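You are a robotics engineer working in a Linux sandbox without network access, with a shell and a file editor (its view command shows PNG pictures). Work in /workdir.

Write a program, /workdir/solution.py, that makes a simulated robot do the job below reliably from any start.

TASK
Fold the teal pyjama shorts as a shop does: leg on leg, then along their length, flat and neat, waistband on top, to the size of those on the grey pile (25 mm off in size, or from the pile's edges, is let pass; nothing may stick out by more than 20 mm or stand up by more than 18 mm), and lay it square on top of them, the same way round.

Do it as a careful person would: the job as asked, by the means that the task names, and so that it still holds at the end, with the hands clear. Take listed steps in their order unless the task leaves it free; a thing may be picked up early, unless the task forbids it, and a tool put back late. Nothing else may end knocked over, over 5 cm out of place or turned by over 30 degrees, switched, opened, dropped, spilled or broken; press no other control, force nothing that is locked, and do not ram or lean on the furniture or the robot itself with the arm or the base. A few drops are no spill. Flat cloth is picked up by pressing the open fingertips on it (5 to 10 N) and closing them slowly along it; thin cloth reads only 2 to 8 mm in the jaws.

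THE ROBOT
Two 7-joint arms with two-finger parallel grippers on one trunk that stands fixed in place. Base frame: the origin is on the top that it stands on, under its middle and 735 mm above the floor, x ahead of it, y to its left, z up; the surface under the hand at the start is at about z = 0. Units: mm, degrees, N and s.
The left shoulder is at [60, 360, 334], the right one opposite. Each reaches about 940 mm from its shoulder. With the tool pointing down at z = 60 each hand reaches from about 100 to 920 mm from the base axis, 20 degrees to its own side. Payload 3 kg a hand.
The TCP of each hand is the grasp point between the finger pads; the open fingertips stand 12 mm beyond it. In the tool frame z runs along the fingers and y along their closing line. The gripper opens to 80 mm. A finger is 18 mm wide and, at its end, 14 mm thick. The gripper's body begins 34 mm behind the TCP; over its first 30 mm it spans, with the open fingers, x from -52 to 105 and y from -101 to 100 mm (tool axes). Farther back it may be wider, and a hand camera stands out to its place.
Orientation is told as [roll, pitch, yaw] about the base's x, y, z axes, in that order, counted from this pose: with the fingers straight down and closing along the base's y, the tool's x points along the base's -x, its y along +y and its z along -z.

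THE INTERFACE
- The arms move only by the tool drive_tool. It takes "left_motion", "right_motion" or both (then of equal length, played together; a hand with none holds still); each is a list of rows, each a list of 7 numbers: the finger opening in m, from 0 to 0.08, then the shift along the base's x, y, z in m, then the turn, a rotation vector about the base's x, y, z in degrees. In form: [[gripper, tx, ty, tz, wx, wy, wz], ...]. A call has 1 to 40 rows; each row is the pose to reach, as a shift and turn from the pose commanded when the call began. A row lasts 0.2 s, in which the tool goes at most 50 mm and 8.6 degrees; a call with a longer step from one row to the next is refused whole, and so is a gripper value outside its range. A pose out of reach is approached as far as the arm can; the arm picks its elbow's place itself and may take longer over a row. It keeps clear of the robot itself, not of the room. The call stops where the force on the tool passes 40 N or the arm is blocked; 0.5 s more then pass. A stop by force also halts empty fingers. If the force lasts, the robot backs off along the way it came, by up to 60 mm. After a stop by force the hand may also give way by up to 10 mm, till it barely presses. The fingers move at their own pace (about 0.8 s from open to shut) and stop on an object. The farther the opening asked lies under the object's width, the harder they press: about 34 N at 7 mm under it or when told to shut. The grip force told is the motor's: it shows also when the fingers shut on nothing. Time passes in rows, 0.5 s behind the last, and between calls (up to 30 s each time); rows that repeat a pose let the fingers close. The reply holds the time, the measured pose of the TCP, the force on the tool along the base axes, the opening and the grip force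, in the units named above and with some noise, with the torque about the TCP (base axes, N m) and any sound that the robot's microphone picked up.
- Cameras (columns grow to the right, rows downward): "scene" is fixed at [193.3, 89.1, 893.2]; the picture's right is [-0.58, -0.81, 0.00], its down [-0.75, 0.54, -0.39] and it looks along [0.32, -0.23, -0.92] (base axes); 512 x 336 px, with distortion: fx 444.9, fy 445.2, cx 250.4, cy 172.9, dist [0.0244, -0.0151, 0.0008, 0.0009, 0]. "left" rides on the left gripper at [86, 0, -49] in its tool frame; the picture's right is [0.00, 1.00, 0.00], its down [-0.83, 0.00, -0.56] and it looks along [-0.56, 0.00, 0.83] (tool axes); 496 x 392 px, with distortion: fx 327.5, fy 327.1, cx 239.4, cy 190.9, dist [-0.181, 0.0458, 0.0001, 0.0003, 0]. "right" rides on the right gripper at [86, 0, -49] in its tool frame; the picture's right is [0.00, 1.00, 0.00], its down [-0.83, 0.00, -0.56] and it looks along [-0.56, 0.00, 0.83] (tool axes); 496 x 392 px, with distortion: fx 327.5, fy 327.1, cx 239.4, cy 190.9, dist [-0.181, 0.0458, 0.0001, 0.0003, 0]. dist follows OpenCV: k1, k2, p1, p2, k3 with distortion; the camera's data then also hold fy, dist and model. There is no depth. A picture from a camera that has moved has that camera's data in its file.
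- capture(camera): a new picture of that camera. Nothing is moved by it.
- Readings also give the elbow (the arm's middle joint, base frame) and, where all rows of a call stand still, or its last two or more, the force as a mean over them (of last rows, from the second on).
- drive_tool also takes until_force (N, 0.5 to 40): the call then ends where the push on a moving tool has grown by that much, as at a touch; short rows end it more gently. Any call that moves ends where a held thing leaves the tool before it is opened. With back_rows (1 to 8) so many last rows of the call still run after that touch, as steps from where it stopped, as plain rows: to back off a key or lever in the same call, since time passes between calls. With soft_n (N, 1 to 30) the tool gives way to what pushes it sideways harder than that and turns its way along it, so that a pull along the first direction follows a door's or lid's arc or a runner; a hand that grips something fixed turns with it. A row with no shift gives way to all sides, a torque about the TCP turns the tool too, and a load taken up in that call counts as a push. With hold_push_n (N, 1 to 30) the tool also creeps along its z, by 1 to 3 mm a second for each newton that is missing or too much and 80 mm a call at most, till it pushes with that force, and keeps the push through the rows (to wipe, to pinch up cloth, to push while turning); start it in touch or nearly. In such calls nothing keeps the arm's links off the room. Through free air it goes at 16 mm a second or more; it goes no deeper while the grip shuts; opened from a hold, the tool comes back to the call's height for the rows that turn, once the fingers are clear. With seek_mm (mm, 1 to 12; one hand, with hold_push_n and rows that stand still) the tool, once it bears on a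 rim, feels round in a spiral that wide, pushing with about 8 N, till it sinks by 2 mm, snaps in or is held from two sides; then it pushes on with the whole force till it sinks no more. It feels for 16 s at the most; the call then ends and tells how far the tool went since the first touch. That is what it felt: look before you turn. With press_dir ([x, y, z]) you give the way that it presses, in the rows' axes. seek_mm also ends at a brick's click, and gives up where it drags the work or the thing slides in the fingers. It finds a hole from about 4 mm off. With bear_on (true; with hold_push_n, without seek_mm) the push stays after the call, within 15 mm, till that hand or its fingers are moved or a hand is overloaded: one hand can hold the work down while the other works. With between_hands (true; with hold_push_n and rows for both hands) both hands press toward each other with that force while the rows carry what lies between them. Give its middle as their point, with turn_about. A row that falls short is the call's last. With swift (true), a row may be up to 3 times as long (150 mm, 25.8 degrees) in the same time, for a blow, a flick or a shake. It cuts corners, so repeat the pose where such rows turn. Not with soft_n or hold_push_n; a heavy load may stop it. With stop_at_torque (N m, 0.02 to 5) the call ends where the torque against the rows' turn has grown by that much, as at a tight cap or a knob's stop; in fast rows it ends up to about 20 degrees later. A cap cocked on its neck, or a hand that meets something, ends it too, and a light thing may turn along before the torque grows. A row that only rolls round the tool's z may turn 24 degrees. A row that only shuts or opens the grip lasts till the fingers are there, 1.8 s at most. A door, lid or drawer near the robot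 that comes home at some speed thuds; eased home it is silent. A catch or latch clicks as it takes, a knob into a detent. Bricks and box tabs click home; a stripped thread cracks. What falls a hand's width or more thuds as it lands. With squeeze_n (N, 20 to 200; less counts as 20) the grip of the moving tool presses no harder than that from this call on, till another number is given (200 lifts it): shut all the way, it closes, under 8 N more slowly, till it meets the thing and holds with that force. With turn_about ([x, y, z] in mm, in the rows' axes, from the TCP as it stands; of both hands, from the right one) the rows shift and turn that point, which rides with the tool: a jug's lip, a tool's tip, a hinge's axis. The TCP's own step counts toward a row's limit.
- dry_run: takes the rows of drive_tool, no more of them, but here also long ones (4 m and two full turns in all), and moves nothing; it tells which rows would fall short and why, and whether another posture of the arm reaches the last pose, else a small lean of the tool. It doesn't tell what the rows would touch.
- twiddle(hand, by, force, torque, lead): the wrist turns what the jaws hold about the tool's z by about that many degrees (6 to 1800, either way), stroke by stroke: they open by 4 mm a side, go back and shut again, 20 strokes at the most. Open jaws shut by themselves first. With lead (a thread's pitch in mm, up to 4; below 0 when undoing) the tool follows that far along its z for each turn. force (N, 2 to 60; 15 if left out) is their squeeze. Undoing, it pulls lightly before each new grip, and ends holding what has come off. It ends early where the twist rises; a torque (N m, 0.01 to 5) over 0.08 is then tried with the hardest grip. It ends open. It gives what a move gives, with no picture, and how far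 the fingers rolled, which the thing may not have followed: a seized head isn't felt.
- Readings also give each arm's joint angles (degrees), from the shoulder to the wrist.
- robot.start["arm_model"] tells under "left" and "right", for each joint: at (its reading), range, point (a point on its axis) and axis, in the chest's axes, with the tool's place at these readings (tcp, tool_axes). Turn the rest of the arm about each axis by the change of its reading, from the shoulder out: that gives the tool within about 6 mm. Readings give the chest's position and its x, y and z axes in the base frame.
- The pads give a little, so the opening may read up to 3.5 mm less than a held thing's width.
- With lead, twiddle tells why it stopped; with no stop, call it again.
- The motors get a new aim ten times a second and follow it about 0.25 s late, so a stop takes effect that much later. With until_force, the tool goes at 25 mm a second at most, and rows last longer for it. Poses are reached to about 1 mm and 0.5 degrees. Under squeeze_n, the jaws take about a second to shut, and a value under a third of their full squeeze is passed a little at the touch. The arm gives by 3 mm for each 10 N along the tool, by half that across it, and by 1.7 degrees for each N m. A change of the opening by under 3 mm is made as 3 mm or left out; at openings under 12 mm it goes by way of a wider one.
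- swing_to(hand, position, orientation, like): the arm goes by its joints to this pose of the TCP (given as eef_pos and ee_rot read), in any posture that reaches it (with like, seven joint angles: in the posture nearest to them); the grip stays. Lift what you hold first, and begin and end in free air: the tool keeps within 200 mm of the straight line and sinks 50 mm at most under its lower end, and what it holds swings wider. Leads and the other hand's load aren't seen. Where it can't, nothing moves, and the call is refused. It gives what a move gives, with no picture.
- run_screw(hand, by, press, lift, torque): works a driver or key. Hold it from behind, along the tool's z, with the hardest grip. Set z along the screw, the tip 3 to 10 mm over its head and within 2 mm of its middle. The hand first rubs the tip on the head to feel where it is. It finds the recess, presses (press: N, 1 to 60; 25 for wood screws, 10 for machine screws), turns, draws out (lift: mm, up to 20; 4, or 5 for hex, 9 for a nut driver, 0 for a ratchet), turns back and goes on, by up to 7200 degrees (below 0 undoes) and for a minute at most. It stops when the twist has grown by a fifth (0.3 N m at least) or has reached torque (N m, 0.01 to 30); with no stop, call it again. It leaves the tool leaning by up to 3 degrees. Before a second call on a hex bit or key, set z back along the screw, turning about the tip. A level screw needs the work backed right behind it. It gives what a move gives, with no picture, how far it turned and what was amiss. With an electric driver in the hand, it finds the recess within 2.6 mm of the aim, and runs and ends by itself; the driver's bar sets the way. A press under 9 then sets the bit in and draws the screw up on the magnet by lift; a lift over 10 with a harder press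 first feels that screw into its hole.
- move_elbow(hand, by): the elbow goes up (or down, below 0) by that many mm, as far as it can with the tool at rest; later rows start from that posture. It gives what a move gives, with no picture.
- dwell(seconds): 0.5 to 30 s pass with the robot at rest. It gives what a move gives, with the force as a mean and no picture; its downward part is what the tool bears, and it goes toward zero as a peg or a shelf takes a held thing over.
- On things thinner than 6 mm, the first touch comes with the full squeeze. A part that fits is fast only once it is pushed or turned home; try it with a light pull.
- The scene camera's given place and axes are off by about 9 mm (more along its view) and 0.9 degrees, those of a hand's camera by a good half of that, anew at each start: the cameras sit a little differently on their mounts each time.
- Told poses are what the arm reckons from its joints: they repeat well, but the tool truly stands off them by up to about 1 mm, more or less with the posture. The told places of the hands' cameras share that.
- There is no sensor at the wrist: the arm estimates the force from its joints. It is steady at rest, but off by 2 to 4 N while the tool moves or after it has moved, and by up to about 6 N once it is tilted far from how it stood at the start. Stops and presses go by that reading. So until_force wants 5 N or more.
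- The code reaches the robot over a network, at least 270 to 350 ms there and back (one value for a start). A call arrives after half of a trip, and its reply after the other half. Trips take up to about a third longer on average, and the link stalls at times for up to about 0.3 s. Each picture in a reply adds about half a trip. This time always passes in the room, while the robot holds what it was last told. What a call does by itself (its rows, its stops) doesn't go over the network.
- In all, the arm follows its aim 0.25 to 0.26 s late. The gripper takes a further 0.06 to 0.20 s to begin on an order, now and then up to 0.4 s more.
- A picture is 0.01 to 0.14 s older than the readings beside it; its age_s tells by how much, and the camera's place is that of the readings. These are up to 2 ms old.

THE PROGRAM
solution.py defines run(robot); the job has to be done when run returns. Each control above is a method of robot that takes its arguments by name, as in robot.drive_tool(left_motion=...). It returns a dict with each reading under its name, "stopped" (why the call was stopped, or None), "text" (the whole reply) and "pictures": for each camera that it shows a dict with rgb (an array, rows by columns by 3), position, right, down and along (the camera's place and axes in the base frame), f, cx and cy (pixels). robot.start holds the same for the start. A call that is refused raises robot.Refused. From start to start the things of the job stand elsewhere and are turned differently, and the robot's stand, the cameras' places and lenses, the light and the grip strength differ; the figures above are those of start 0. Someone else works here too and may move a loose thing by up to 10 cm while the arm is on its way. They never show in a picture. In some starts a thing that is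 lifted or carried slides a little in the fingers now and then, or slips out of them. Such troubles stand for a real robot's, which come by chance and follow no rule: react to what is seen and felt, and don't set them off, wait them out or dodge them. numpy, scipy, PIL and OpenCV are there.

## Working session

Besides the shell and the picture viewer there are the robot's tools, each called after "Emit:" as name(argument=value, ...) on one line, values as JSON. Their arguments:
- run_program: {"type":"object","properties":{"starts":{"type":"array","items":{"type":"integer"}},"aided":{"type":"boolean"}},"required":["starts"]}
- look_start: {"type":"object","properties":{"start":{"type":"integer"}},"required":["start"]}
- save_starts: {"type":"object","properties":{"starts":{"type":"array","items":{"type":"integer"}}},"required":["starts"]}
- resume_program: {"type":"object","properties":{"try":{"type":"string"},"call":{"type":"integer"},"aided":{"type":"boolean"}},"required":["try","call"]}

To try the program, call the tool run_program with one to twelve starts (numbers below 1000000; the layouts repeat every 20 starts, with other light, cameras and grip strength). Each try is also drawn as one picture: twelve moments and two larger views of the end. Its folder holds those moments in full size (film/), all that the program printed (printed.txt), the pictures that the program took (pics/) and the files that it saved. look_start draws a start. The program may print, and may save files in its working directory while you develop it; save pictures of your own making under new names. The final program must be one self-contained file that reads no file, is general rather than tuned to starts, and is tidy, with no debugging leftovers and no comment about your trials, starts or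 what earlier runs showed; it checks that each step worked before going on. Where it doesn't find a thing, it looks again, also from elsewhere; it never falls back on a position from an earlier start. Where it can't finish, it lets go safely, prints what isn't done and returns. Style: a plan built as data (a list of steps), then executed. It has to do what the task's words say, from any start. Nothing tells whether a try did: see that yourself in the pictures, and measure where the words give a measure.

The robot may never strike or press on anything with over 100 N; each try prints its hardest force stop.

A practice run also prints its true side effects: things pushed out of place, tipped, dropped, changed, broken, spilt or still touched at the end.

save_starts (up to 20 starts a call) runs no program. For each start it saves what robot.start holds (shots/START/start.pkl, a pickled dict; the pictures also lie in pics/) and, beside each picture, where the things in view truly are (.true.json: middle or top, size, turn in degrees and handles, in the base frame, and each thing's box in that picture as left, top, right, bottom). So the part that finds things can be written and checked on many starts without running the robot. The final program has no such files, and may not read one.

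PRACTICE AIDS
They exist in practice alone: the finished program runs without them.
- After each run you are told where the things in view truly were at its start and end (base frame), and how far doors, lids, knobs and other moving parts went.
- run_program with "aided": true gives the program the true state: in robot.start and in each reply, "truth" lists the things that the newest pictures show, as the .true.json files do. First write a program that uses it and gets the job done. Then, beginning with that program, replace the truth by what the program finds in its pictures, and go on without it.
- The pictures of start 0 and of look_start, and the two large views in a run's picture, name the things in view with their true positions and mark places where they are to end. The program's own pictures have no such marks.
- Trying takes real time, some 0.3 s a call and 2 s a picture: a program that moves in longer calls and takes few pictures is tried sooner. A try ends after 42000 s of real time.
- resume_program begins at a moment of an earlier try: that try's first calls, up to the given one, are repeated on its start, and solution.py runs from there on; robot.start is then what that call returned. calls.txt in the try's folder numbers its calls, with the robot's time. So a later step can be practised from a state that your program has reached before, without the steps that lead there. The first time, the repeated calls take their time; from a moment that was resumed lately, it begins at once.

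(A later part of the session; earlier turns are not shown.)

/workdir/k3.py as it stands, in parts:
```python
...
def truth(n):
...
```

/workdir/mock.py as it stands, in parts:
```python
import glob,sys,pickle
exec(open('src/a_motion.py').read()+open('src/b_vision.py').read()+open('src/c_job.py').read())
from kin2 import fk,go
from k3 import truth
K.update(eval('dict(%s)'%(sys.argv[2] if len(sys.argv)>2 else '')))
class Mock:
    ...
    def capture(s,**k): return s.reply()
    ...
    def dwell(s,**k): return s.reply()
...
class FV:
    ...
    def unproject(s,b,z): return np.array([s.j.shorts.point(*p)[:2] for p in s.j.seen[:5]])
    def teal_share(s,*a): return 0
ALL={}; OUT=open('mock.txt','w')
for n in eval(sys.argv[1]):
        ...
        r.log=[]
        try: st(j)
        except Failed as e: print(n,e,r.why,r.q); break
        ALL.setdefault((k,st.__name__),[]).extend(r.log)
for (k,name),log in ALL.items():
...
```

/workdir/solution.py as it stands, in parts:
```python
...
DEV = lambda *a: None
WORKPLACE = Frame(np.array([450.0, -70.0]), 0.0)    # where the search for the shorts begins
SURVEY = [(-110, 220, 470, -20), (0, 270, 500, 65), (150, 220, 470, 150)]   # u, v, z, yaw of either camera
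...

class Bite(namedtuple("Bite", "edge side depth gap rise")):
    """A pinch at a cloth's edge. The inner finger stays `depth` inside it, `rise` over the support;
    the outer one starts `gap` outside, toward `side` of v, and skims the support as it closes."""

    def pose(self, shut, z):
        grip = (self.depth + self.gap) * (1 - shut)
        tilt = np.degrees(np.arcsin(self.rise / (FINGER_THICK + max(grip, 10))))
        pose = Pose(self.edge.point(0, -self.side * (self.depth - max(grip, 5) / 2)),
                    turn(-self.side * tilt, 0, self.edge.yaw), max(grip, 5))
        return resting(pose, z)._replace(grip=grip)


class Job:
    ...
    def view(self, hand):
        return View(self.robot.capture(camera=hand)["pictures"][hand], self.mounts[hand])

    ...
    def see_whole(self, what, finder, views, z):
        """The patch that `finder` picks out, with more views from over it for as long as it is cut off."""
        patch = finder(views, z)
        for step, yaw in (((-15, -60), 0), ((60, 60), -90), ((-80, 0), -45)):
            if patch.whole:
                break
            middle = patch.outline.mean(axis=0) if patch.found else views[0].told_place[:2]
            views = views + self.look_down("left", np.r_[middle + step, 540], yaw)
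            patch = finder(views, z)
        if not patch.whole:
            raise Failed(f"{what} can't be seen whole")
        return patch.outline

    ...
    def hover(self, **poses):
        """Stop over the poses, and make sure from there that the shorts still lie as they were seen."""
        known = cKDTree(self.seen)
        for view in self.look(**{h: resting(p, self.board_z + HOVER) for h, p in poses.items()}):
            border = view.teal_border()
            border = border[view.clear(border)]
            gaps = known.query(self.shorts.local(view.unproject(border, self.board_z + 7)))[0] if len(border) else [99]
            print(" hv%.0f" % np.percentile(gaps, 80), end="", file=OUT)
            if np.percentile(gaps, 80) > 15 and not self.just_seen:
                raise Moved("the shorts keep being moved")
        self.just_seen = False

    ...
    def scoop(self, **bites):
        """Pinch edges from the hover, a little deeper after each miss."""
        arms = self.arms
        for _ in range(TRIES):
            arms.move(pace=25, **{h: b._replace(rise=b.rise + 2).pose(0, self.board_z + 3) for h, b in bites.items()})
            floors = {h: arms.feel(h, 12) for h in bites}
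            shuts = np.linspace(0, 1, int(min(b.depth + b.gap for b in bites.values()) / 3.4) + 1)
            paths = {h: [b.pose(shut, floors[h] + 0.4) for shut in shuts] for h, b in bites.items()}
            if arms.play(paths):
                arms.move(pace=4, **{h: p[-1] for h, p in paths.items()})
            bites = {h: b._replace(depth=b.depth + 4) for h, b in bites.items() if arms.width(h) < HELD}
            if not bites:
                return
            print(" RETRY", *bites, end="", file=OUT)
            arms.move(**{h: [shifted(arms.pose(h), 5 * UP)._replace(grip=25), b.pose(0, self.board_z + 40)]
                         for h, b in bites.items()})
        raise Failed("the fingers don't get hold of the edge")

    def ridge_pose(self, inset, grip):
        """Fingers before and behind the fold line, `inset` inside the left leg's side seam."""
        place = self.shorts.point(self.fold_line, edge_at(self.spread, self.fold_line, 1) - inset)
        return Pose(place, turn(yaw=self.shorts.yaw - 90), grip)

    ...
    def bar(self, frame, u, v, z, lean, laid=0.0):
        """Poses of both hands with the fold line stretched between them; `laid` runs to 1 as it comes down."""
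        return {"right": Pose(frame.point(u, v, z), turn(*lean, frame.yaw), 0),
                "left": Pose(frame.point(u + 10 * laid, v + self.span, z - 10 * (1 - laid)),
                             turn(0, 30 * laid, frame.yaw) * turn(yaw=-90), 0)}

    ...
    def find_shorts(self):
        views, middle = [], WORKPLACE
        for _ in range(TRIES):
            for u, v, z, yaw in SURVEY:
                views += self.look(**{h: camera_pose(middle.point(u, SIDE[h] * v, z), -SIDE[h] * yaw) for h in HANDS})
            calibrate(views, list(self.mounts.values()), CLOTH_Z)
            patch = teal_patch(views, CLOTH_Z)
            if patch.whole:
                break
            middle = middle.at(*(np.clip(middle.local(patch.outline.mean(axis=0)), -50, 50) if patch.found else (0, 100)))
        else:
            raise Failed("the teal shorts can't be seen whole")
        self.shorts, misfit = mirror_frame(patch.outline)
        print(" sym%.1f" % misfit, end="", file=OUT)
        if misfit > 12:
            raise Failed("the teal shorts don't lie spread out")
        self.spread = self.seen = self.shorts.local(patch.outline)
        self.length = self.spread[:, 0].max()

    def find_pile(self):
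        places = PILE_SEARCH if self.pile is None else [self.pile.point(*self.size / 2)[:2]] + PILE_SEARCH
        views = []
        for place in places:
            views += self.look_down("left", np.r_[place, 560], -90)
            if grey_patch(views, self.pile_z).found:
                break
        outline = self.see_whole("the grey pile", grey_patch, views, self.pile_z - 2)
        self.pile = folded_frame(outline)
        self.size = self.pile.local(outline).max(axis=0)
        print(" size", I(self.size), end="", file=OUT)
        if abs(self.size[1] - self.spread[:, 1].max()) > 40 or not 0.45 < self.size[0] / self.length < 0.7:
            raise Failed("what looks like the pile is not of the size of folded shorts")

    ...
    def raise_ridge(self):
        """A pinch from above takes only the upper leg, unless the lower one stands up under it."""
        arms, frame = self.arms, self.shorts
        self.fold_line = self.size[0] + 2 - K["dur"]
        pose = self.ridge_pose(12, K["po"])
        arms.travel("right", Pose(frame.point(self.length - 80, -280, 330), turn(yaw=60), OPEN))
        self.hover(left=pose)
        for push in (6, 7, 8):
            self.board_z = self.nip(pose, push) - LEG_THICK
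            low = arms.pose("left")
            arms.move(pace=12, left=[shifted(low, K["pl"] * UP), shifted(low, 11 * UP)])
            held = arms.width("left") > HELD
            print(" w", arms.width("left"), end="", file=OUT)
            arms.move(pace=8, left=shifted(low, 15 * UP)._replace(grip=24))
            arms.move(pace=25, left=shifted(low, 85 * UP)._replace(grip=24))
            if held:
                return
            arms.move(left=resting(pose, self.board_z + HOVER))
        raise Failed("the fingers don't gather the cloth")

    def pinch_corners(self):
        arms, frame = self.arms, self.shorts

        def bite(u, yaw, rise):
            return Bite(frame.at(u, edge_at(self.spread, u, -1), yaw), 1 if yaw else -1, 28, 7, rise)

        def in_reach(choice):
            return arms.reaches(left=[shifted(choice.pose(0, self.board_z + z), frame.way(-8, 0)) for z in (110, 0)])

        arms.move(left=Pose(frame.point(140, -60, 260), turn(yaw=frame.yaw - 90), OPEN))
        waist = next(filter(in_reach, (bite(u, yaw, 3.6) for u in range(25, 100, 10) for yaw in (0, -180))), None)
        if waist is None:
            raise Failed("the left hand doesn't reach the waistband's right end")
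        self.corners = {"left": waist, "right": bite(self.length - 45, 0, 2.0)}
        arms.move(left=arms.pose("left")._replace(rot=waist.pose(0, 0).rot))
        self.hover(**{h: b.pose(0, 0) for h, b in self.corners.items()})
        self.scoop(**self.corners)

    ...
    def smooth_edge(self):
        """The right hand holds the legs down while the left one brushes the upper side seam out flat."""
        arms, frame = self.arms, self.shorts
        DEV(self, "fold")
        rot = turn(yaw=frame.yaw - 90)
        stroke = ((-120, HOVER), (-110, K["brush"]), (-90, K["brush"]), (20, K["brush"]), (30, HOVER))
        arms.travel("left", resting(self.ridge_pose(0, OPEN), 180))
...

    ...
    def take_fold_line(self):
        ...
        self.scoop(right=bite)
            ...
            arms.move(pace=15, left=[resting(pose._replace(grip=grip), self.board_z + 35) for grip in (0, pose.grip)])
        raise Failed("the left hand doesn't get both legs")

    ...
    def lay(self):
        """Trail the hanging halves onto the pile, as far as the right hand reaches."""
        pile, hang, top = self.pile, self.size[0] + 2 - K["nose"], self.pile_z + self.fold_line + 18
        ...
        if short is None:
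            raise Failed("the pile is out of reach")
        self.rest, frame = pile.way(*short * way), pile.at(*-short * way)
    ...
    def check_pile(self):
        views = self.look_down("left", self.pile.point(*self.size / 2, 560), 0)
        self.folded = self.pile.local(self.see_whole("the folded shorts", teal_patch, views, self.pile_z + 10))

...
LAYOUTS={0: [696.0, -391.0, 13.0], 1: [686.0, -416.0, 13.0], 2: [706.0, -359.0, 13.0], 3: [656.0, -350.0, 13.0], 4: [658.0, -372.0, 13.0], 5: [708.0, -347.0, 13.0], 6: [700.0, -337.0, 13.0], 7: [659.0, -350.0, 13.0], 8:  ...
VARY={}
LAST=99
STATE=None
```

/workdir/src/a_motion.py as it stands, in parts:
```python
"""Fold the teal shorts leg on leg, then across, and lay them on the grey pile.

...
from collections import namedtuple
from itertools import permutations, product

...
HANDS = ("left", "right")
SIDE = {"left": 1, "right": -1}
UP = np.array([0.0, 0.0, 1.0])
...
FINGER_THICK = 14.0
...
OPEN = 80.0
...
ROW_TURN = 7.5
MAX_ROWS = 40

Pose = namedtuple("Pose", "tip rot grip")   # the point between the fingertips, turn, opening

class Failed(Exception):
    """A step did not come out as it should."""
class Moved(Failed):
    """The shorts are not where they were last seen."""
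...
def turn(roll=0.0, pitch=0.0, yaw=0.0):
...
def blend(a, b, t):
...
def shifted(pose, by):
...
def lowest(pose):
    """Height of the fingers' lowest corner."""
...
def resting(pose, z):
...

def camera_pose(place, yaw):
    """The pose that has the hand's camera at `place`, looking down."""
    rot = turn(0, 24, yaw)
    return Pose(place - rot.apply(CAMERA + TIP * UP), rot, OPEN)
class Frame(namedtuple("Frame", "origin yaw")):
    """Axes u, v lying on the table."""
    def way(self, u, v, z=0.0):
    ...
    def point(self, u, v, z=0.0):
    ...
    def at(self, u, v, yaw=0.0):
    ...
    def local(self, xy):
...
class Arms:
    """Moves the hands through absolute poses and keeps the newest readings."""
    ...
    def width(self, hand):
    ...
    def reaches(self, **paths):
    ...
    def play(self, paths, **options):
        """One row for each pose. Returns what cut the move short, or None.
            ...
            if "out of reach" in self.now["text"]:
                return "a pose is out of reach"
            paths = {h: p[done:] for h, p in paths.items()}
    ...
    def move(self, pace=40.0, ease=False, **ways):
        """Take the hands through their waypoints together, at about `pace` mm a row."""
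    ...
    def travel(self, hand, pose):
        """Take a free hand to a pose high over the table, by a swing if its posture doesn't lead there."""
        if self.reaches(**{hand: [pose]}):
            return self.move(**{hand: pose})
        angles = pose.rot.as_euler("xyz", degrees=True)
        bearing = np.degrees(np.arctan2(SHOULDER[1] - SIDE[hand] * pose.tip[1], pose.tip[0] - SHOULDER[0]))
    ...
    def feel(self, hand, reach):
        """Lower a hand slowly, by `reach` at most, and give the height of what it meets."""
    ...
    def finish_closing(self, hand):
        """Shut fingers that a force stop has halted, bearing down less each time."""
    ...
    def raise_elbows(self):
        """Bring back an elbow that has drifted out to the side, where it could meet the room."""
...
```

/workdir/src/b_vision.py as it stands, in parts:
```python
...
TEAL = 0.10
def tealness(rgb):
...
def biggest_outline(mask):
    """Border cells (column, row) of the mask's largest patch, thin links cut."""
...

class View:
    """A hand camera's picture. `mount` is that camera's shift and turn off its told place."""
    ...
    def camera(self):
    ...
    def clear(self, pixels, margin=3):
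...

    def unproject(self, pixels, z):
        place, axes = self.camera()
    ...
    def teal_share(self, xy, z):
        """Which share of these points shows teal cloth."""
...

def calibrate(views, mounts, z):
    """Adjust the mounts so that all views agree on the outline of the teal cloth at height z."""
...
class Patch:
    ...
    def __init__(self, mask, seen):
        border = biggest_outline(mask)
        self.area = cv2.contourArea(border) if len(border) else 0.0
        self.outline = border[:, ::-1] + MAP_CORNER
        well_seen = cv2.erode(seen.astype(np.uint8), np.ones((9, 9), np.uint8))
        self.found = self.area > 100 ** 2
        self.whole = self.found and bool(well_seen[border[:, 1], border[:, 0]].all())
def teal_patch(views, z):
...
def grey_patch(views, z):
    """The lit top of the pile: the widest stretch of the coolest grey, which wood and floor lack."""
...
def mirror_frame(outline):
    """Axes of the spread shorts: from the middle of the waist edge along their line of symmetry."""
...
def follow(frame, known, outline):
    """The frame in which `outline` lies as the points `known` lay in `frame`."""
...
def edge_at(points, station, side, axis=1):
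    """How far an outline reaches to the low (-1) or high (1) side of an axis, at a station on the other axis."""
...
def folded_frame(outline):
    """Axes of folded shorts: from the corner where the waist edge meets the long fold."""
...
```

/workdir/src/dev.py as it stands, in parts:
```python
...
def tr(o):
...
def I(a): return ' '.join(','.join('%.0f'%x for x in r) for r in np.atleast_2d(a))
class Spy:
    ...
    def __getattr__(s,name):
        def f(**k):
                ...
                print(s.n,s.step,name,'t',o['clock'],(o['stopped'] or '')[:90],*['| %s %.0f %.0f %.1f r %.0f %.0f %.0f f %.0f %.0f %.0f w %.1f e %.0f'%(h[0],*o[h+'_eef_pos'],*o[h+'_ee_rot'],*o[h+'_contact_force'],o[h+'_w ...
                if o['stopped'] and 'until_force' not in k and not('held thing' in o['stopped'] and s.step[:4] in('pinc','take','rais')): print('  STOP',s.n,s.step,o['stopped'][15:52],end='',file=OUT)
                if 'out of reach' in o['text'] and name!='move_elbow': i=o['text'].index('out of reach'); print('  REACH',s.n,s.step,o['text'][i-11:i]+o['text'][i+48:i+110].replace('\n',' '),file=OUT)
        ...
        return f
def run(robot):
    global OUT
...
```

View /workdir/pics/m.png

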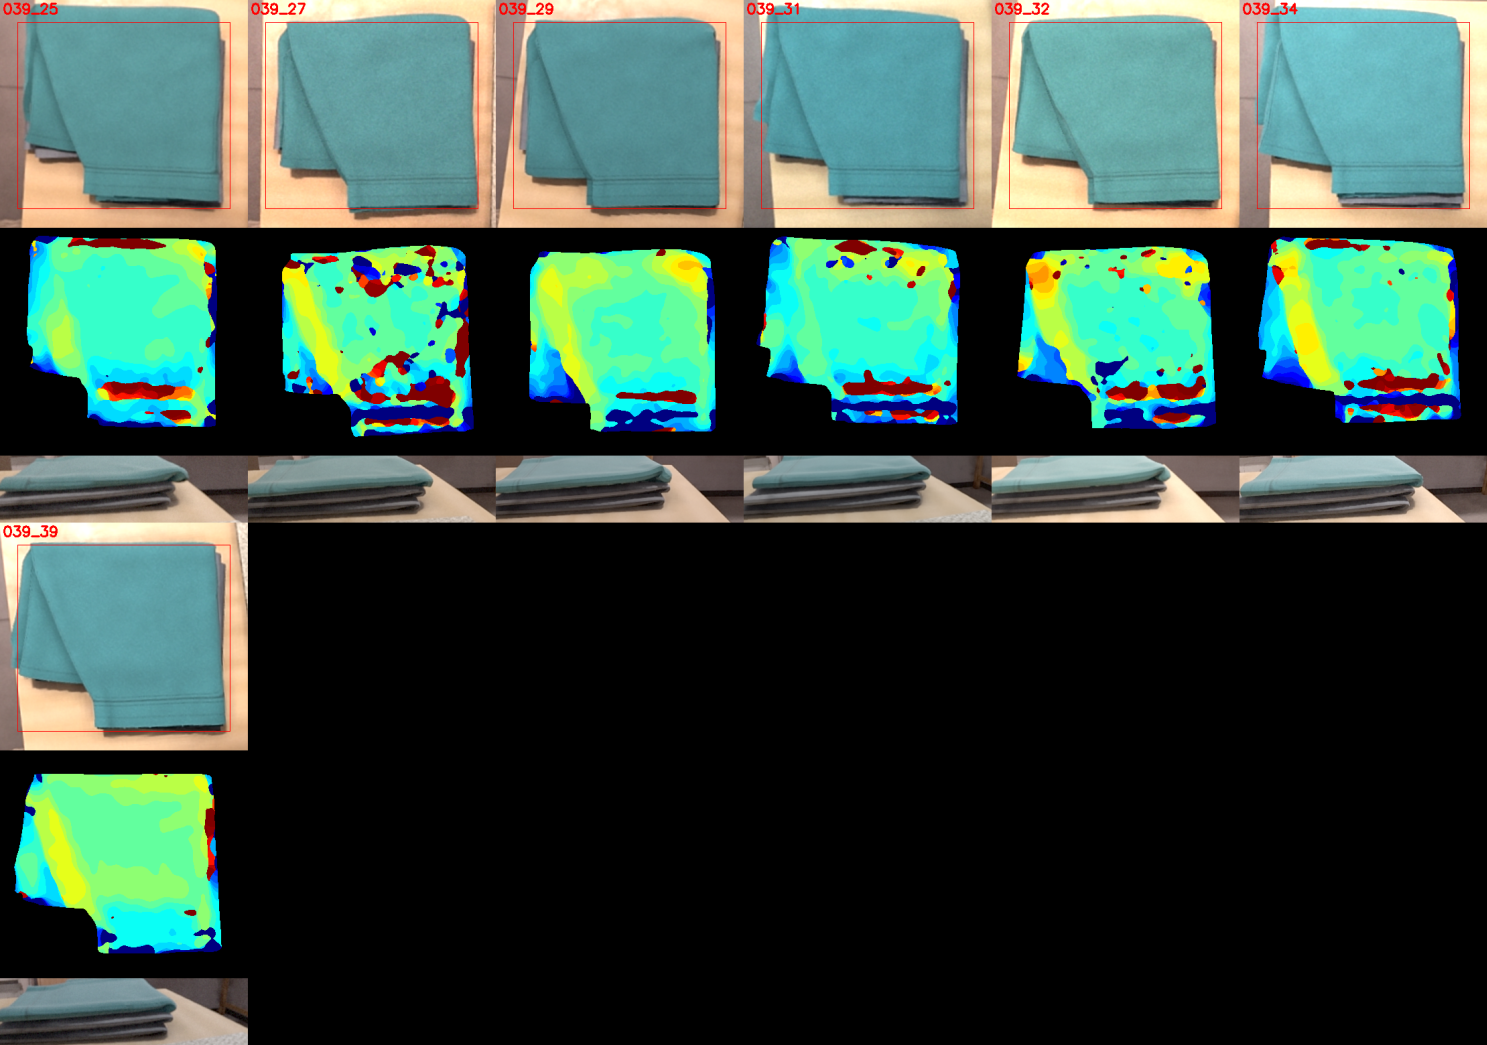

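```bash
cd /workdir && cp src/c_job.py src/c_job_039.py && python3 - <<'E'
s=open('src/a_motion.py').read()
s=s.replace('''MAX_ROWS = 40
''','''MAX_ROWS = 40
OUT_OF_REACH = "a pose is out of reach"
''')
s=s.replace('return "a pose is out of reach"','return OUT_OF_REACH')
s=s.replace('''        if self.reaches(**{hand: [pose]}):
            return self.move(**{hand: pose})
        angles = pose''','''        trouble = self.play({hand: [pose]}) if self.reaches(**{hand: [pose]}) else OUT_OF_REACH
        if trouble == OUT_OF_REACH:
            self.swing(hand, pose)
            trouble = self.play({hand: [pose]})
        if trouble:
            raise Failed(trouble)

    def swing(self, hand, pose):
        angles = pose''')
s=s.replace('"""Take a free hand to a pose high over the table,','"""Take a free hand to a pose in free air,')
open('src/a_motion.py','w').write(s)
s=open('src/b_vision.py').read()
old=s[s.index("    def unproject"):s.index("def calibrate")]
s=s.replace(old,'''    def rays(self, pixels):
        axes = self.camera()[1]
        flat = cv2.undistortPointsIter(((pixels - self.middle) / self.focal)[:, None], np.eye(3), self.dist,
                                       None, None, (cv2.TERM_CRITERIA_COUNT, 15, 0))[:, 0]
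        return flat @ axes[:2] + axes[2]

    def unproject(self, pixels, z):
        place, rays = self.camera()[0], self.rays(pixels)
        return place[:2] + rays[:, :2] * (z - place[2]) / rays[:, 2:]

    def teal_border(self):
        return biggest_outline(tealness(self.rgb) > TEAL)


''')
s=s.replace('''        self.area = cv2.contourArea(border) if len(border) else 0.0
        self.outline''','''        self.outline''').replace("self.found = self.area > 100 ** 2","self.found = area(border) > 100 ** 2")
s=s.replace('''class View:''','''def area(outline):
    return cv2.contourArea(outline.astype(np.float32)) if len(outline) else 0.0


class View:''')
open('src/b_vision.py','w').write(s)
E
cat > src/c_job.py <<'E'


# ---------------------------------------------------------------- the job

TRIES = 3
OFF_LIMIT = 25.0        # the task's limits: size and edges, sticking out, standing up
OUT_LIMIT = 20.0
UP_LIMIT = 18.0

WORKPLACE = Frame(np.array([450.0, -70.0]), 0.0)    # the search for the shorts begins before the robot
SURVEY = [(-110, 220, 470, -20), (0, 270, 500, 65), (150, 220, 470, 150)]   # u, v, z, yaw of either camera
PILE_SEARCH = [(490, 490), (400, 620), (620, 400), (450, 250)]
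CLOTH_Z = 11.0          # rough height of the spread cloth, till the hand has felt it
PILE_Z = 30.0           # likewise for the pile
LEG_THICK = 2.8         # one leg, as a fingertip feels it
FOLDED_THICK = 16.0     # folded shorts lying loose

HELD = 1.2              # the jaws read more than this with cloth in them
BOTH_LEGS = (5.2, 4.8, 4.0)     # and more than this with both legs, less strictly from try to try
HOVER = 70.0
BRUSH = 10.5            # height of fingertips that turn a standing edge over
PAT = 7.5               # height of fingertips that crease the folded shorts
RIDGE_BACK = 18.0       # the left and the right pinch lie this far short of the folded length:
CENTRE_BACK = 38.0      # they draw cloth in from the legs
CORNER_SHIFT = {"left": (-10, -27), "right": (-6, -23)}     # makes the upper leg follow the gathered lower one
LAY_INSET = (32.0, 43.0)        # the right fingertips from the pile's far right corner
LAY_HEIGHT = 21.0
LAY_LEAN = (38.0, -25.0)        # roll and pitch that lengthen the right hand's reach and keep the long fold straight
REPINCH_SLACK = (13.0, 6.0)     # how much farther the cloth spreads from a hand that has gathered it twice
DRAW_WAY = np.array([0.72, 0.69])


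class Bite(namedtuple("Bite", "edge side depth gap rise")):
    """A pinch at a cloth's edge. The inner finger stays `depth` inside it, `rise` over the support;
    the outer one starts `gap` outside, toward `side` of v, and skims the support as it closes."""

    def pose(self, shut, z):
        grip = (self.depth + self.gap) * (1 - shut)
        tilt = np.degrees(np.arcsin(self.rise / (FINGER_THICK + max(grip, 10))))
        pose = Pose(self.edge.point(0, -self.side * (self.depth - max(grip, 5) / 2)),
                    turn(-self.side * tilt, 0, self.edge.yaw), max(grip, 5))
        return resting(pose, z)._replace(grip=grip)


class Job:
    """What is known of the shorts and the pile, and the steps that work on them."""

    def __init__(self, robot):
        self.robot = robot
        self.arms = Arms(robot)
        self.mounts = {h: np.zeros(6) for h in HANDS}
        self.board_z, self.pile_z = CLOTH_Z - LEG_THICK, PILE_Z
        self.shorts = self.pile = None      # their frames
        self.length = self.size = None      # of the spread shorts, of the pile
        self.spread = self.seen = None      # outlines in the shorts' frame: at first, and as last seen
        self.folded = None                  # outline of the shorts in the pile's frame
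        self.fold_line = None               # u of the second fold
        self.span = None                    # between the hands on the fold line
        self.slack = np.zeros(2)
        self.rest = None                    # the last stretch onto the pile, which the left hand draws alone
        self.just_seen = False

    # ------------------------------------------------------------ looking

    def view(self, hand):
        return View(self.robot.capture(camera=hand)["pictures"][hand], self.mounts[hand])

    def look_down(self, hand, place, yaw):
        self.arms.travel(hand, camera_pose(place, yaw))
        self.arms.raise_elbows()
        return [self.view(hand)]

    def see_whole(self, what, finder, views, z):
        """The outline that `finder` picks out, with more views from over it for as long as it is cut off."""
        patch = finder(views, z)
        for step, yaw in (((-15, -60), 0), ((60, 60), -90), ((-80, 0), -45)):
            if patch.whole:
                break
            middle = patch.outline.mean(axis=0) if patch.found else views[-1].told_place[:2]
            views = views + self.look_down("left", np.r_[middle + step, 540], yaw)
            patch = finder(views, z)
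        if not patch.whole:
            raise Failed(f"{what} can't be seen whole")
        return patch.outline

    def see_shorts(self):
        frame = self.shorts
        views = self.look_down("right", frame.point(self.length / 2, -260, 480), 65)
        views += self.look_down("left", frame.point(self.length / 2, 170, 560), -90)
        return self.see_whole("the shorts", teal_patch, views, self.board_z + 7)

    def see_folded(self):
        views = self.look_down("left", self.pile.point(*self.size / 2, 560), 0)
        self.folded = self.pile.local(self.see_whole("the folded shorts", teal_patch, views, self.pile_z + 10))
        return self.folded.min(axis=0), self.folded.max(axis=0) - self.size

    def see_peak(self):
        """Sight level across the folded shorts: how far they stand up, and spots along that line of sight."""
        pile, top = self.pile, self.pile_z + FOLDED_THICK
        pose = camera_pose(pile.point(self.size[0] / 2, -290, top + UP_LIMIT), pile.yaw + 88, pitch=-36)
        self.arms.travel("right", shifted(pose, 90 * UP))
        self.arms.move(pace=25, right=pose)
        view = self.view("right")
        self.arms.move(right=shifted(pose, 130 * UP))
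        border = view.teal_border()
        if not len(border):
            raise Failed("the folded shorts can't be seen from the side")
        place, rays = view.camera()[0], view.rays(border)
        rays /= (rays @ pile.way(0, 1))[:, None]
        ray, distance = rays[np.argmax(rays[:, 2])], -pile.local(place)[1]
        spots = pile.local(place + (distance + np.arange(30, self.size[1] - 30, 35))[:, None] * ray)
        return place[2] + distance * ray[2] - top, np.clip(spots, 12, self.size - 12)

    def drift(self, hand):
        """How far the cloth's edge under a hand lies from where it was last seen."""
        view = self.view(hand)
        border = view.teal_border()
        border = border[view.clear(border)]
        if not len(border):
            return np.inf
        edge = self.shorts.local(view.unproject(border, self.board_z + 7))
        return np.percentile(cKDTree(self.seen).query(edge)[0], 70)

    def hover(self, **poses):
        """Stop over the poses, and make sure from there that the shorts still lie as they were seen."""
        for hand, pose in poses.items():
            self.arms.travel(hand, resting(pose, self.board_z + HOVER))
        if not self.just_seen and max(map(self.drift, poses)) > 15:
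            raise Moved("the shorts keep being moved")
        self.just_seen = False

    def find_again(self):
        self.rise(200)
        self.shorts = follow(self.shorts, self.seen, self.see_shorts())
        self.just_seen = True

    # ------------------------------------------------------------ handling

    def rise(self, z):
        poses = {h: self.arms.pose(h) for h in HANDS}
        self.arms.play({h: [shifted(p, max(0, z - p.tip[2]) * UP)] for h, p in poses.items()})

    def holds(self, *hands):
        return all(self.arms.grip[h] == 0 and self.arms.width(h) > HELD for h in hands)

    def let_go(self):
        """Set down whatever is held and take the hands clear."""
        poses = {h: self.arms.pose(h) for h in HANDS if self.holds(h)}
        if poses:
            low = {h: resting(p, min(lowest(p), self.pile_z + 30)) for h, p in poses.items()}
            self.arms.play({h: [p] for h, p in low.items()})
            self.arms.play({h: [self.arms.pose(h)._replace(grip=30)] for h in poses})
        self.rise(200)

    def scoop(self, **bites):
        """Pinch edges from the hover, a little deeper after each miss."""
        arms = self.arms
        for _ in range(TRIES):
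            arms.move(pace=25, **{h: b._replace(rise=b.rise + 2).pose(0, self.board_z + 3) for h, b in bites.items()})
            floors = {h: arms.feel(h, 12) for h in bites}
            shuts = np.linspace(0, 1, int(min(b.depth + b.gap for b in bites.values()) / 3.4) + 1)
            paths = {h: [b.pose(shut, floors[h] + 0.4) for shut in shuts] for h, b in bites.items()}
            if arms.play(paths):
                arms.move(pace=4, **{h: p[-1] for h, p in paths.items()})
            bites = {h: b._replace(depth=b.depth + 4) for h, b in bites.items() if not self.holds(h)}
            if not bites:
                return
            arms.move(**{h: [shifted(arms.pose(h), 5 * UP)._replace(grip=25), b.pose(0, self.board_z + 40)]
                         for h, b in bites.items()})
        raise Failed("the fingers don't get hold of the edge")

    def nip(self, pose, push):
        """Press the left fingertips on the cloth and gather it between them. Gives the cloth's height."""
        arms = self.arms
        arms.move(pace=25, left=resting(pose, self.board_z + 9))
        felt = arms.feel("left", 20)
        pose = arms.pose("left")
        grips = np.r_[[pose.grip] * 3, np.arange(pose.grip, 0, -3.5), 0]
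        arms.play({"left": [pose._replace(grip=g) for g in grips]}, hold_push_n=push, press_dir=[0, 0, -1])
        arms.finish_closing("left")
        return felt

    def ridge_pose(self, inset, grip):
        """Fingers before and behind the fold line, `inset` inside the left leg's side seam."""
        place = self.shorts.point(self.fold_line, edge_at(self.spread, self.fold_line, 1) - inset)
        return Pose(place, turn(yaw=self.shorts.yaw - 90), grip)

    def seam_bite(self, u, yaw, rise):
        """A pinch at the right leg's side seam, with the hand unturned or turned half round."""
        return Bite(self.shorts.at(u, edge_at(self.spread, u, -1), yaw), 1 if yaw else -1, 28, 7, rise)

    def hem_bite(self):
        return self.seam_bite(self.length - 45, 0, 2.0)

    def waist_bite(self):
        """The pinch nearest to the waistband's right end that the left hand reaches."""
        for u, yaw in product(range(25, 100, 10), (0, -180)):
            bite = self.seam_bite(u, yaw, 3.6)
            way_down = [shifted(bite.pose(0, self.board_z + z), self.shorts.way(-8, 0)) for z in (110, 0)]
            if self.arms.reaches(left=way_down):
                return bite
        raise Failed("the left hand doesn't reach the waistband's right end")

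    def arc(self, hand, edge, roll, pitch):
        """A hand's way with its corner, in stretches: up, over the middle line, open, out from under it, away."""
        frame, start = self.shorts, self.arms.pose(hand)
        place = frame.point(frame.local(edge.origin)[0], -frame.local(start.tip)[1]) + frame.way(*CORNER_SHIFT[hand])
        end = resting(Pose(place, turn(roll) * turn(0, pitch, edge.yaw), 0), self.board_z + 10)
        rise = 0.44 * np.linalg.norm(end.tip - start.tip)
        over = [shifted(blend(start, end, (1 - np.cos(a)) / 2), rise * np.sin(a) * UP)
                for a in np.linspace(0, np.pi, 29)[1:]]
        loose = resting(end._replace(grip=16), self.board_z + 10)
        wiped = shifted(loose, frame.way(0, 30, -2))
        release = ((end, loose), (loose, wiped), (wiped, shifted(wiped, 50 * UP)))
        return [over[:2], over[2:9], over[9:]] + [[blend(a, b, t) for t in (0.25, 0.5, 0.75, 1)] for a, b in release]

    def put_back(self, poses):
        """After a slip: return the cloth to where it was pinched, so that the step can begin anew."""
        self.arms.move(pace=20, **{h: [shifted(p, 40 * UP), shifted(p, 8 * UP)] for h, p in poses.items()})
        self.arms.move(pace=8, **{h: shifted(p, 14 * UP)._replace(grip=30) for h, p in poses.items()})
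        raise Moved("the cloth keeps slipping out of the fingers")

    def bar(self, frame, u, v, z, lean, laid=0.0):
        """Poses of both hands with the fold line stretched between them; `laid` runs to 1 as it comes down."""
        return {"right": Pose(frame.point(u, v, z), turn(*lean, frame.yaw), 0),
                "left": Pose(frame.point(u + 10 * laid, v + self.span, z - 10 * (1 - laid)),
                             turn(0, 30 * laid, frame.yaw) * turn(yaw=-90), 0)}

    def hang_z(self):
        """At this height of the hands, the hanging waistband passes over the pile."""
        return self.pile_z + self.fold_line + 18

    def can_carry(self, bars):
        return self.arms.reaches(**{h: [b[h] for b in bars] for h in HANDS})

    def carry(self, bars, pace):
        self.arms.move(pace=pace, ease=True, **{h: [b[h] for b in bars] for h in HANDS})
        if not self.holds(*HANDS):
            raise Failed("the shorts have slipped out of a hand")

    def pat(self, spots, yaw):
        """Press spots of the folded shorts straight down; a stroke would drag the top layers along."""
        arms, pile = self.arms, self.pile
        for spot in spots:
            path = [Pose(pile.point(*spot, self.pile_z + z), turn(yaw=pile.yaw + yaw), 36)
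                    for z in (50, 50, PAT + 10, PAT + 2, PAT, PAT, 50)]
            if arms.reaches(left=path) and arms.play({"left": path}):
                arms.play({"left": path[-1:]})

    # ------------------------------------------------------------ the steps

    def find_shorts(self):
        views, middle = [], WORKPLACE
        for _ in range(TRIES):
            for u, v, z, yaw in SURVEY:
                self.arms.move(**{h: camera_pose(middle.point(u, SIDE[h] * v, z), -SIDE[h] * yaw) for h in HANDS})
                views += [self.view(h) for h in HANDS]
            calibrate(views, list(self.mounts.values()), CLOTH_Z)
            patch = teal_patch(views, CLOTH_Z)
            if patch.whole:
                break
            step = np.clip(middle.local(patch.outline.mean(axis=0)), -50, 50) if patch.found else (0, 100)
            middle = middle.at(*step)
        else:
            raise Failed("the teal shorts can't be seen whole")
        self.shorts, misfit = mirror_frame(patch.outline)
        if misfit > 12:
            raise Failed("the teal shorts don't lie spread out")
        self.spread = self.seen = self.shorts.local(patch.outline)
        self.length = self.spread[:, 0].max()

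    def find_pile(self):
        last_seen = [] if self.pile is None else [self.pile.point(*self.size / 2)[:2]]
        views = []
        for place in last_seen + PILE_SEARCH:
            views += self.look_down("left", np.r_[place, 560], -90)
            if grey_patch(views, self.pile_z).found:
                break
        outline = self.see_whole("the grey pile", grey_patch, views, self.pile_z - 2)
        self.pile = folded_frame(outline)
        self.size = self.pile.local(outline).max(axis=0)
        if abs(self.size[1] - self.spread[:, 1].max()) > 40 or not 0.45 < self.size[0] / self.length < 0.7:
            raise Failed("what looks like the pile is not of the size of folded shorts")

    def feel_pile(self):
        above = Pose(self.pile.point(*self.size / 2, self.pile_z + 120), turn(yaw=self.pile.yaw - 90), 30)
        self.arms.travel("left", above)
        self.arms.move(pace=25, left=resting(above, self.pile_z + 14))
        self.pile_z = self.arms.feel("left", 38)
        self.arms.move(left=above)

    def raise_ridge(self):
        """A pinch from above takes only the upper leg, unless the lower one stands up under it."""
        arms = self.arms
        self.fold_line = self.size[0] - RIDGE_BACK
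        pose = self.ridge_pose(12, 74)
        self.hover(right=self.hem_bite().pose(0, 0), left=pose)
        for _ in range(TRIES):
            self.board_z = self.nip(pose, 7.5) - LEG_THICK
            low = arms.pose("left")
            arms.move(pace=12, left=[shifted(low, 30 * UP), shifted(low, 11 * UP)])
            held = self.holds("left")
            arms.move(pace=8, left=shifted(low, 15 * UP)._replace(grip=24))
            arms.move(pace=25, left=shifted(low, 85 * UP)._replace(grip=24))
            if held:
                return
            arms.move(left=resting(pose, self.board_z + HOVER))
        raise Failed("the fingers don't gather the cloth")

    def fold_legs(self):
        arms, frame = self.arms, self.shorts
        arms.travel("left", Pose(frame.point(140, -60, 260), turn(yaw=frame.yaw - 90), OPEN))
        bites = {"left": self.waist_bite(), "right": self.hem_bite()}
        arms.move(left=arms.pose("left")._replace(rot=bites["left"].pose(0, 0).rot))
        self.hover(**{h: b.pose(0, 0) for h, b in bites.items()})
        self.scoop(**bites)
        pinched = {h: arms.pose(h) for h in HANDS}
        for roll, pitch in product((-30, -20, -10, 0), (-32, -20)):
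            left, right = self.arc("left", bites["left"].edge, roll, 0), self.arc("right", bites["right"].edge, 10, pitch)
            if arms.reaches(left=sum(left, []), right=sum(right, [])):
                break
        for stretch, paths in enumerate(zip(left, right)):
            arms.play(dict(zip(HANDS, paths)))
            if stretch < 2 and not self.holds(*HANDS):
                self.put_back(pinched)
        arms.move(right=Pose(frame.point(self.length - 100, -150, 330), turn(), OPEN))
        arms.play({"left": [shifted(arms.pose("left"), frame.way(30, -75, 75))]})

    def smooth_seam(self):
        """The right hand holds the legs down while the left one brushes the upper side seam out flat."""
        arms, frame = self.arms, self.shorts
        above = resting(self.ridge_pose(0, OPEN), 180)
        arms.travel("left", above)
        for u in (self.fold_line, self.length - 45):
            hold = resting(Pose(frame.point(u, 70), turn(0, -12, frame.yaw + 90), 40), self.board_z + 120)
            arms.travel("right", hold)
            arms.move(pace=25, right=resting(hold, self.board_z + 15))
            arms.feel("right", 20)
            seam = edge_at(self.spread, u, 1)
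            stroke = ((-120, HOVER), (-110, BRUSH), (-90, BRUSH), (20, BRUSH), (30, HOVER))
            arms.move(pace=25, left=[above._replace(tip=frame.point(u, seam + v, self.board_z + z)) for v, z in stroke])
            arms.move(right=hold)

    def check_half(self):
        self.seen = self.shorts.local(self.see_shorts())
        off = np.ptp(self.seen, axis=0) - np.ptp(self.spread, axis=0) * [1, 0.5]
        if np.abs(off).max() > 60 or not 0.42 < area(self.seen) / area(self.spread) < 0.6:
            raise Failed("the legs don't lie on each other")

    def take_fold_line(self):
        arms, frame = self.arms, self.shorts
        station = self.size[0] - CENTRE_BACK
        bite = Bite(frame.at(station, edge_at(self.seen, station, -1)), -1, 34, 12, 6.0)
        pose = self.ridge_pose(17, 60)
        self.hover(left=pose, right=bite.pose(0, 0))
        self.scoop(right=bite)
        for needed in BOTH_LEGS:
            self.nip(pose, 8)
            pinched = {h: arms.pose(h) for h in HANDS}
            u, v = frame.local(pinched["right"].tip)
            self.span = frame.local(pinched["left"].tip)[1] - v + 3
            arms.move(pace=15, **self.bar(frame, u, v, self.board_z + 63, (8, 0)))
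            if self.holds(*HANDS) and arms.width("left") > needed:
                return
            self.slack = np.array(REPINCH_SLACK)
            if not self.holds("right"):
                self.put_back(pinched)
            arms.move(pace=15, left=[resting(pose._replace(grip=grip), self.board_z + 35) for grip in (0, pose.grip)])
        raise Failed("the left hand doesn't get both legs")

    def lift(self):
        """Lifted by the fold line, the shorts fold themselves: the waist on the near side, the legs on the far one."""
        frame, top = self.shorts, self.hang_z()
        u, v = frame.local(self.arms.pose("right").tip)
        self.carry([self.bar(frame, u, v, top - 90, (10, 0)), self.bar(frame, u, v + 20, top, (35, -5))], pace=25)
        self.arms.raise_elbows()

    def lay(self):
        """Trail the hanging halves onto the pile, as far as the right hand reaches."""
        pile, top, low = self.pile, self.hang_z(), self.pile_z + LAY_HEIGHT
        far, v = (self.size[0] - LAY_INSET[0], LAY_INSET[1]) - self.slack
        for short in range(0, 160, 8):
            if self.can_carry([self.bar(pile.at(*(8 - short) * DRAW_WAY), far, v, low, LAY_LEAN, 1)]):
                break
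        else:
            raise Failed("the pile is out of reach")
        self.rest, frame = pile.way(*short * DRAW_WAY), pile.at(*-short * DRAW_WAY)
        for near in np.arange(-26 - self.slack[0], 100, 10):
            if self.can_carry([self.bar(frame, u, v, z, LAY_LEAN)
                               for u, z in ((120, top), (near - 6, top), (near - 6, top - 40))]):
                break
        self.carry([self.bar(frame, near + 70, v - 60, top, LAY_LEAN), self.bar(frame, near, v, top, LAY_LEAN)], pace=22)
        self.robot.dwell(seconds=1.0)
        bars = []
        for t in np.linspace(0, 1, 9):
            ahead, down = (0.65 * t + 0.35 * bow for bow in (np.sin(t * np.pi / 2), 1 - np.cos(t * np.pi / 2)))
            z = np.interp(down, [0, 1], [top - 40, low])
            bars.append(self.bar(frame, near + (far - near) * ahead, v, z, LAY_LEAN, down))
        self.carry(bars, pace=22)

    def draw_home(self):
        arms, pile = self.arms, self.pile
        pose = arms.pose("right")._replace(grip=36)
        arms.move(pace=12, right=shifted(pose, pile.way(0, -12, 4)))
        arms.move(pace=18, right=shifted(pose, pile.way(0, -65, 42)))
        low = shifted(arms.pose("left"), -5 * UP)
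        arms.move(pace=10, left=[low, shifted(low, self.rest)])
        pose = arms.pose("left")._replace(grip=24)
        arms.move(pace=8, left=shifted(pose, 6 * UP))
        arms.move(pace=12, left=shifted(pose, pile.way(45, 0, 6)))
        arms.play({"left": [shifted(arms.pose("left"), 150 * UP)],
                   "right": [Pose(self.shorts.point(300, -100, 250), turn(), OPEN)]})

    def check_laid(self):
        if np.abs(self.see_folded()).max() > 3 * OFF_LIMIT:
            raise Failed("the shorts haven't come down folded on the pile")

    def pat_edges(self):
        """Crease the cross fold, the long fold and the side seams of both halves."""
        folded = self.folded
        near, far = folded[:, 0].min(), folded[:, 0].max()
        across = np.linspace(edge_at(folded, far - 35, 1) - 30, edge_at(folded, far - 35, -1) + 30, 8)
        for inset in (28, 10):
            self.pat([(edge_at(folded, v, 1, axis=0) - inset, v) for v in across], 0)
        along = np.linspace(far - 40, edge_at(folded, across[-1], -1, axis=0) + 32, 7)
        self.pat([(u, edge_at(folded, u, -1) + 10) for u in along], -90)
        hem = edge_at(folded, folded[:, 1].max() - 25, -1, axis=0)
        self.pat([(u, edge_at(folded, u, 1) - 14) for u in np.linspace(hem + 32, far - 45, 4)], -90)
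        shift = edge_at(folded, near + 30, 1) - edge_at(self.spread, 30, 1) - 14
        self.pat([(u, edge_at(self.spread, u - near, 1) + shift) for u in np.linspace(far - 60, near + 32, 4)], -90)

    def check_flat(self):
        for tries_left in reversed(range(TRIES)):
            self.rise(200)
            height, spots = self.see_peak()
            if height < UP_LIMIT - 6 or not tries_left:
                break
            self.pat(spots, 0)
        print(f"The highest place stands up by {height:.0f} mm.")
        if height > UP_LIMIT:
            raise Failed("part of the shorts still stands up")

    def check_square(self):
        low, high = self.see_folded()
        print("Off the pile's near, right, far and left edge: {:.0f}, {:.0f}, {:.0f}, {:.0f} mm.".format(*low, *high),
              "Off its length and width: {:.0f}, {:.0f} mm.".format(*(high - low)))
        if np.abs([low, high, high - low]).max() > OFF_LIMIT or np.max([-low, high]) > OUT_LIMIT:
            raise Failed("the shorts don't match the pile's edges")

    def perform(self, step):
        """Do a step; where the shorts have moved or slipped, find them anew and do it again."""
        for _ in range(TRIES - 1):
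            try:
                return step.action(self)
            except Moved:
                self.find_again()
        return step.action(self)


Step = namedtuple("Step", "goal action")

PLAN = [
    Step("find the shorts", Job.find_shorts),
    Step("find the pile", Job.find_pile),
    Step("feel the pile's height", Job.feel_pile),
    Step("raise a ridge in the left leg", Job.raise_ridge),
    Step("fold leg on leg", Job.fold_legs),
    Step("smooth the side seam", Job.smooth_seam),
    Step("check the first fold", Job.check_half),
    Step("look at the pile again", Job.find_pile),
    Step("take the fold line by both ends", Job.take_fold_line),
    Step("fold the shorts along their length", Job.lift),
    Step("lay them on the pile, waistband on top", Job.lay),
    Step("draw them square and let go", Job.draw_home),
    Step("check that they lie on the pile", Job.check_laid),
    Step("pat their edges down", Job.pat_edges),
    Step("make sure that they lie flat", Job.check_flat),
    Step("make sure that they lie square", Job.check_square),
]


def run(robot):
    job = Job(robot)
    for done, step in enumerate(PLAN):
        try:
            job.perform(step)
        except (Failed, robot.Refused) as trouble:
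            print(f"Stopped: {trouble}. Not done: {'; '.join(s.goal for s in PLAN[done:])}.")
            with suppress(robot.Refused):
                job.let_go()
            return
    print("The shorts lie folded on the pile.")
E
sed -i 's/^from itertools import/from contextlib import suppress\nfrom itertools import/' src/a_motion.py
python3 - <<'E'
s=open('/workdir/src/a_motion.py').read()
s=s.replace('''def camera_pose(place, yaw):
    """The pose that has the hand's camera at `place`, looking down."""
    rot = turn(0, 24, yaw)''','''def camera_pose(place, yaw, pitch=24):
    """The pose that has the hand's camera at `place`, looking down unless pitched otherwise."""
    rot = turn(0, pitch, yaw)''')
open('/workdir/src/a_motion.py','w').write(s)
s=open('/workdir/src/dev.py').read()
i=s.index("def run(robot):")
s=s[:i].replace("s.step[:4] in('pinc','take','rais')","s.step[:4] in('fold','take','rais')")+'''def P(*a): print('',*a,end='',file=OUT)
def wrap(name,after):
    f=getattr(Job,name)
    def g(j,*a,**k):
        o=f(j,*a,**k); after(j,o); return o
    setattr(Job,name,g)
wrap('drift',lambda j,o:o>8 and P('hv%.0f'%o)); wrap('scoop',lambda j,o:P('sc',*[j.arms.width(h) for h in HANDS if j.holds(h)])); wrap('nip',lambda j,o:P('nip',j.arms.width('left')))
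wrap('see_peak',lambda j,o:P('peak %.0f u%.0f/%.0f'%(o[0]+j.pile_z+16,o[1][0,0],j.robot.truth['top_z']))); wrap('find_again',lambda j,o:P('AGAIN'))
def run(robot):
    global OUT
    OUT=open('out.txt','w')
    r=Spy(robot); j=Job(r)
    lay=min(LAYOUTS,key=lambda n:np.linalg.norm(np.subtract(LAYOUTS[n],tr(robot.start)['own_corners'][0] if tr(robot.start) else 0))) if STATE is None else STATE['lay']
    globals().update(VARY.get('all',{})); globals().update(VARY.get(lay,{})); print(VARY.get(lay,''),end='',file=OUT)
    if STATE: j.__dict__.update(STATE['job']); j.arms.grip=STATE['grip']
    if 'setup' in globals(): setup(j,lay)
    try:
      for k,st in enumerate(PLAN):
        if STATE and k<=STATE['k']: continue
        if k>LAST: break
        r.step=name=st.action.__name__
        try: j.perform(st)
        finally:
            pickle.dump(dict(k=k,lay=lay,n=r.n,grip=j.arms.grip,job={a:(('F',*b) if isinstance(b,Frame) else b) for a,b in j.__dict__.items() if a not in('robot','arms')}),open('state%d.pkl'%k,'wb'))
            t=r.truth
            if name=='take_fold_line': P('take',r.n,*[j.arms.width(h) for h in HANDS])
            if name=='draw_home': P('D%.0f'%np.linalg.norm(j.rest))
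            if name=='check_half': P('half',r.n,I(j.shorts.local(t['own_corners'])),'a%.2f\\n '%(area(j.seen)/area(j.spread)))
            if name=='check_square': P('box',I([j.folded.min(0),j.folded.max(0)]),'c',I(j.pile.local(t['own_corners'])),'n',I(j.pile.local(t['neck'])))
    except Exception as e: print(' EXC',r.step,r.n,repr(e),[f.lineno for f in traceback.extract_tb(e.__traceback__)],file=OUT); j.let_go()
    OUT.close()
'''
open('/workdir/src/dev.py','w').write(s)
open('/workdir/src/x_exp.py','w').write('')
s=open('/workdir/mock.py').read()
s=s.replace("K.update(","globals().update(").replace("try: st(j)","try: st.action(j)").replace("st.__name__","st.action.__name__")
s=s.replace("    def teal_share(s,*a): return 0\n","    def camera(s): return s.j.pile.point(140,-290,65),0\n    def rays(s,b): return np.array([s.j.pile.way(.3,1,-.03)])\n")
s=s.replace("ALL={};","_print=print\nprint=lambda *a,**k:None if str(a[0]).startswith(('Off','The h')) else _print(*a,**k)\nALL={};")
open('/workdir/mock.py','w').write(s)
E
echo 'cd /workdir; cat src/a_motion.py src/b_vision.py src/c_job.py > solution.py' > final.sh
python3 mock.py "range(20)" | cut -c1-190
```

```text
find_shorts     | l err 0 ey 363 lim j4 38 j6 55 | r err 0 ey 391 lim j4 24 j6 48
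find_pile       | l err 0 ey 380 lim j4 46 j6 59
feel_pile       | l err 0 ey 396 lim j4 17 j6 10
raise_ridge     | l err 0 ey 388 lim j4 15 j6 6 | r err 0 ey 382 lim j4 39 j6 30
fold_legs       | l err 82 ey 400 lim j4 0 j6 -8 | r err 0 ey 377 lim j2 21 j6 -2
smooth_seam     | l err 0 ey 457 lim j4 2 j6 7 | r err 0 ey 353 lim j4 31 j6 8
check_half      | l err 0 ey 413 lim j1 22 j6 34 | r err 0 ey 381 lim j4 45 j6 40
find_pile       | l err 0 ey 585 lim j3 18 j6 76
take_fold_line  | l err 0 ey 495 lim j1 3 j6 7 | r err 0 ey 378 lim j4 24 j6 2
lift            | l err 0 ey 529 lim j1 12 j6 14 | r err 0 ey 390 lim j4 25 j6 15
lay             | l err 0 ey 558 lim j3 0 j6 49 | r err 4 ey 390 lim j7 0 j6 -13
draw_home       | l err 0 ey 547 lim j3 9 j6 70 | r err 0 ey 492 lim j6 13 j6 -20
check_laid      | l err 0 ey 508 lim j3 8 j6 91
pat_edges       | l err 0 ey 553 lim j3 0 j6 4
check_flat      | l err 0 ey 474 lim j4 1 j6 26 | r err 0 ey 524 lim j6 23 j6 -10
check_square    | l err 0 ey 467 lim j4 8 j6 49
```

```bash
cd /workdir && python3 - <<'E'
s=open('src/c_job.py').read()
old=s[s.index("        ray, distance = rays["):s.index("    def drift")]
s=s.replace(old,'''        distances = np.linspace(30, self.size[1] - 40, 8) - pile.local(place)[1]
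        sight = place + distances[:, None] * rays[np.argmax(rays[:, 2])]
        return sight[:, 2].mean() - top, np.clip(pile.local(sight), 12, self.size - 12)

''')
s=s.replace('''                   "right": [Pose(self.shorts.point(300, -100, 250), turn(), OPEN)]})
''','''                   "right": [Pose(pile.point(140, -380, 250), turn(yaw=40), OPEN)]})
''')
open('src/c_job.py','w').write(s)
E
for n in 1 8 13 16 18 19; do python3 mock.py "[$n]" | grep -E '^(lay|draw|check_fl)' | sed 's/|[^|]*|//' | tr -s ' \n' ' '; echo; done; python3 build.py "{}"
```

```text
lay r err 0 ey 364 lim j7 17 j6 -6 draw_home r err 0 ey 433 lim j6 22 j6 -11 check_flat r err 0 ey 484 lim j4 35 j6 5 
lay r err 0 ey 373 lim j2 25 j6 -2 draw_home r err 0 ey 319 lim j2 26 j6 -3 check_flat r err 0 ey 340 lim j6 35 j6 2 
lay r err 0 ey 363 lim j2 28 j6 -5 draw_home r err 0 ey 316 lim j2 29 j6 -4 check_flat r err 0 ey 329 lim j6 37 j6 4 
lay r err 4 ey 390 lim j7 0 j6 -13 draw_home r err 0 ey 508 lim j6 13 j6 -20 check_flat r err 0 ey 556 lim j2 26 j6 24 
lay r err 0 ey 342 lim j2 21 j6 -1 draw_home r err 0 ey 311 lim j2 22 j6 -1 check_flat r err 0 ey 315 lim j6 37 j6 4 
lay r err 0 ey 343 lim j7 20 j6 -0 draw_home r err 0 ey 317 lim j6 25 j6 -8 check_flat r err 0 ey 324 lim j6 23 j6 -10 
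```

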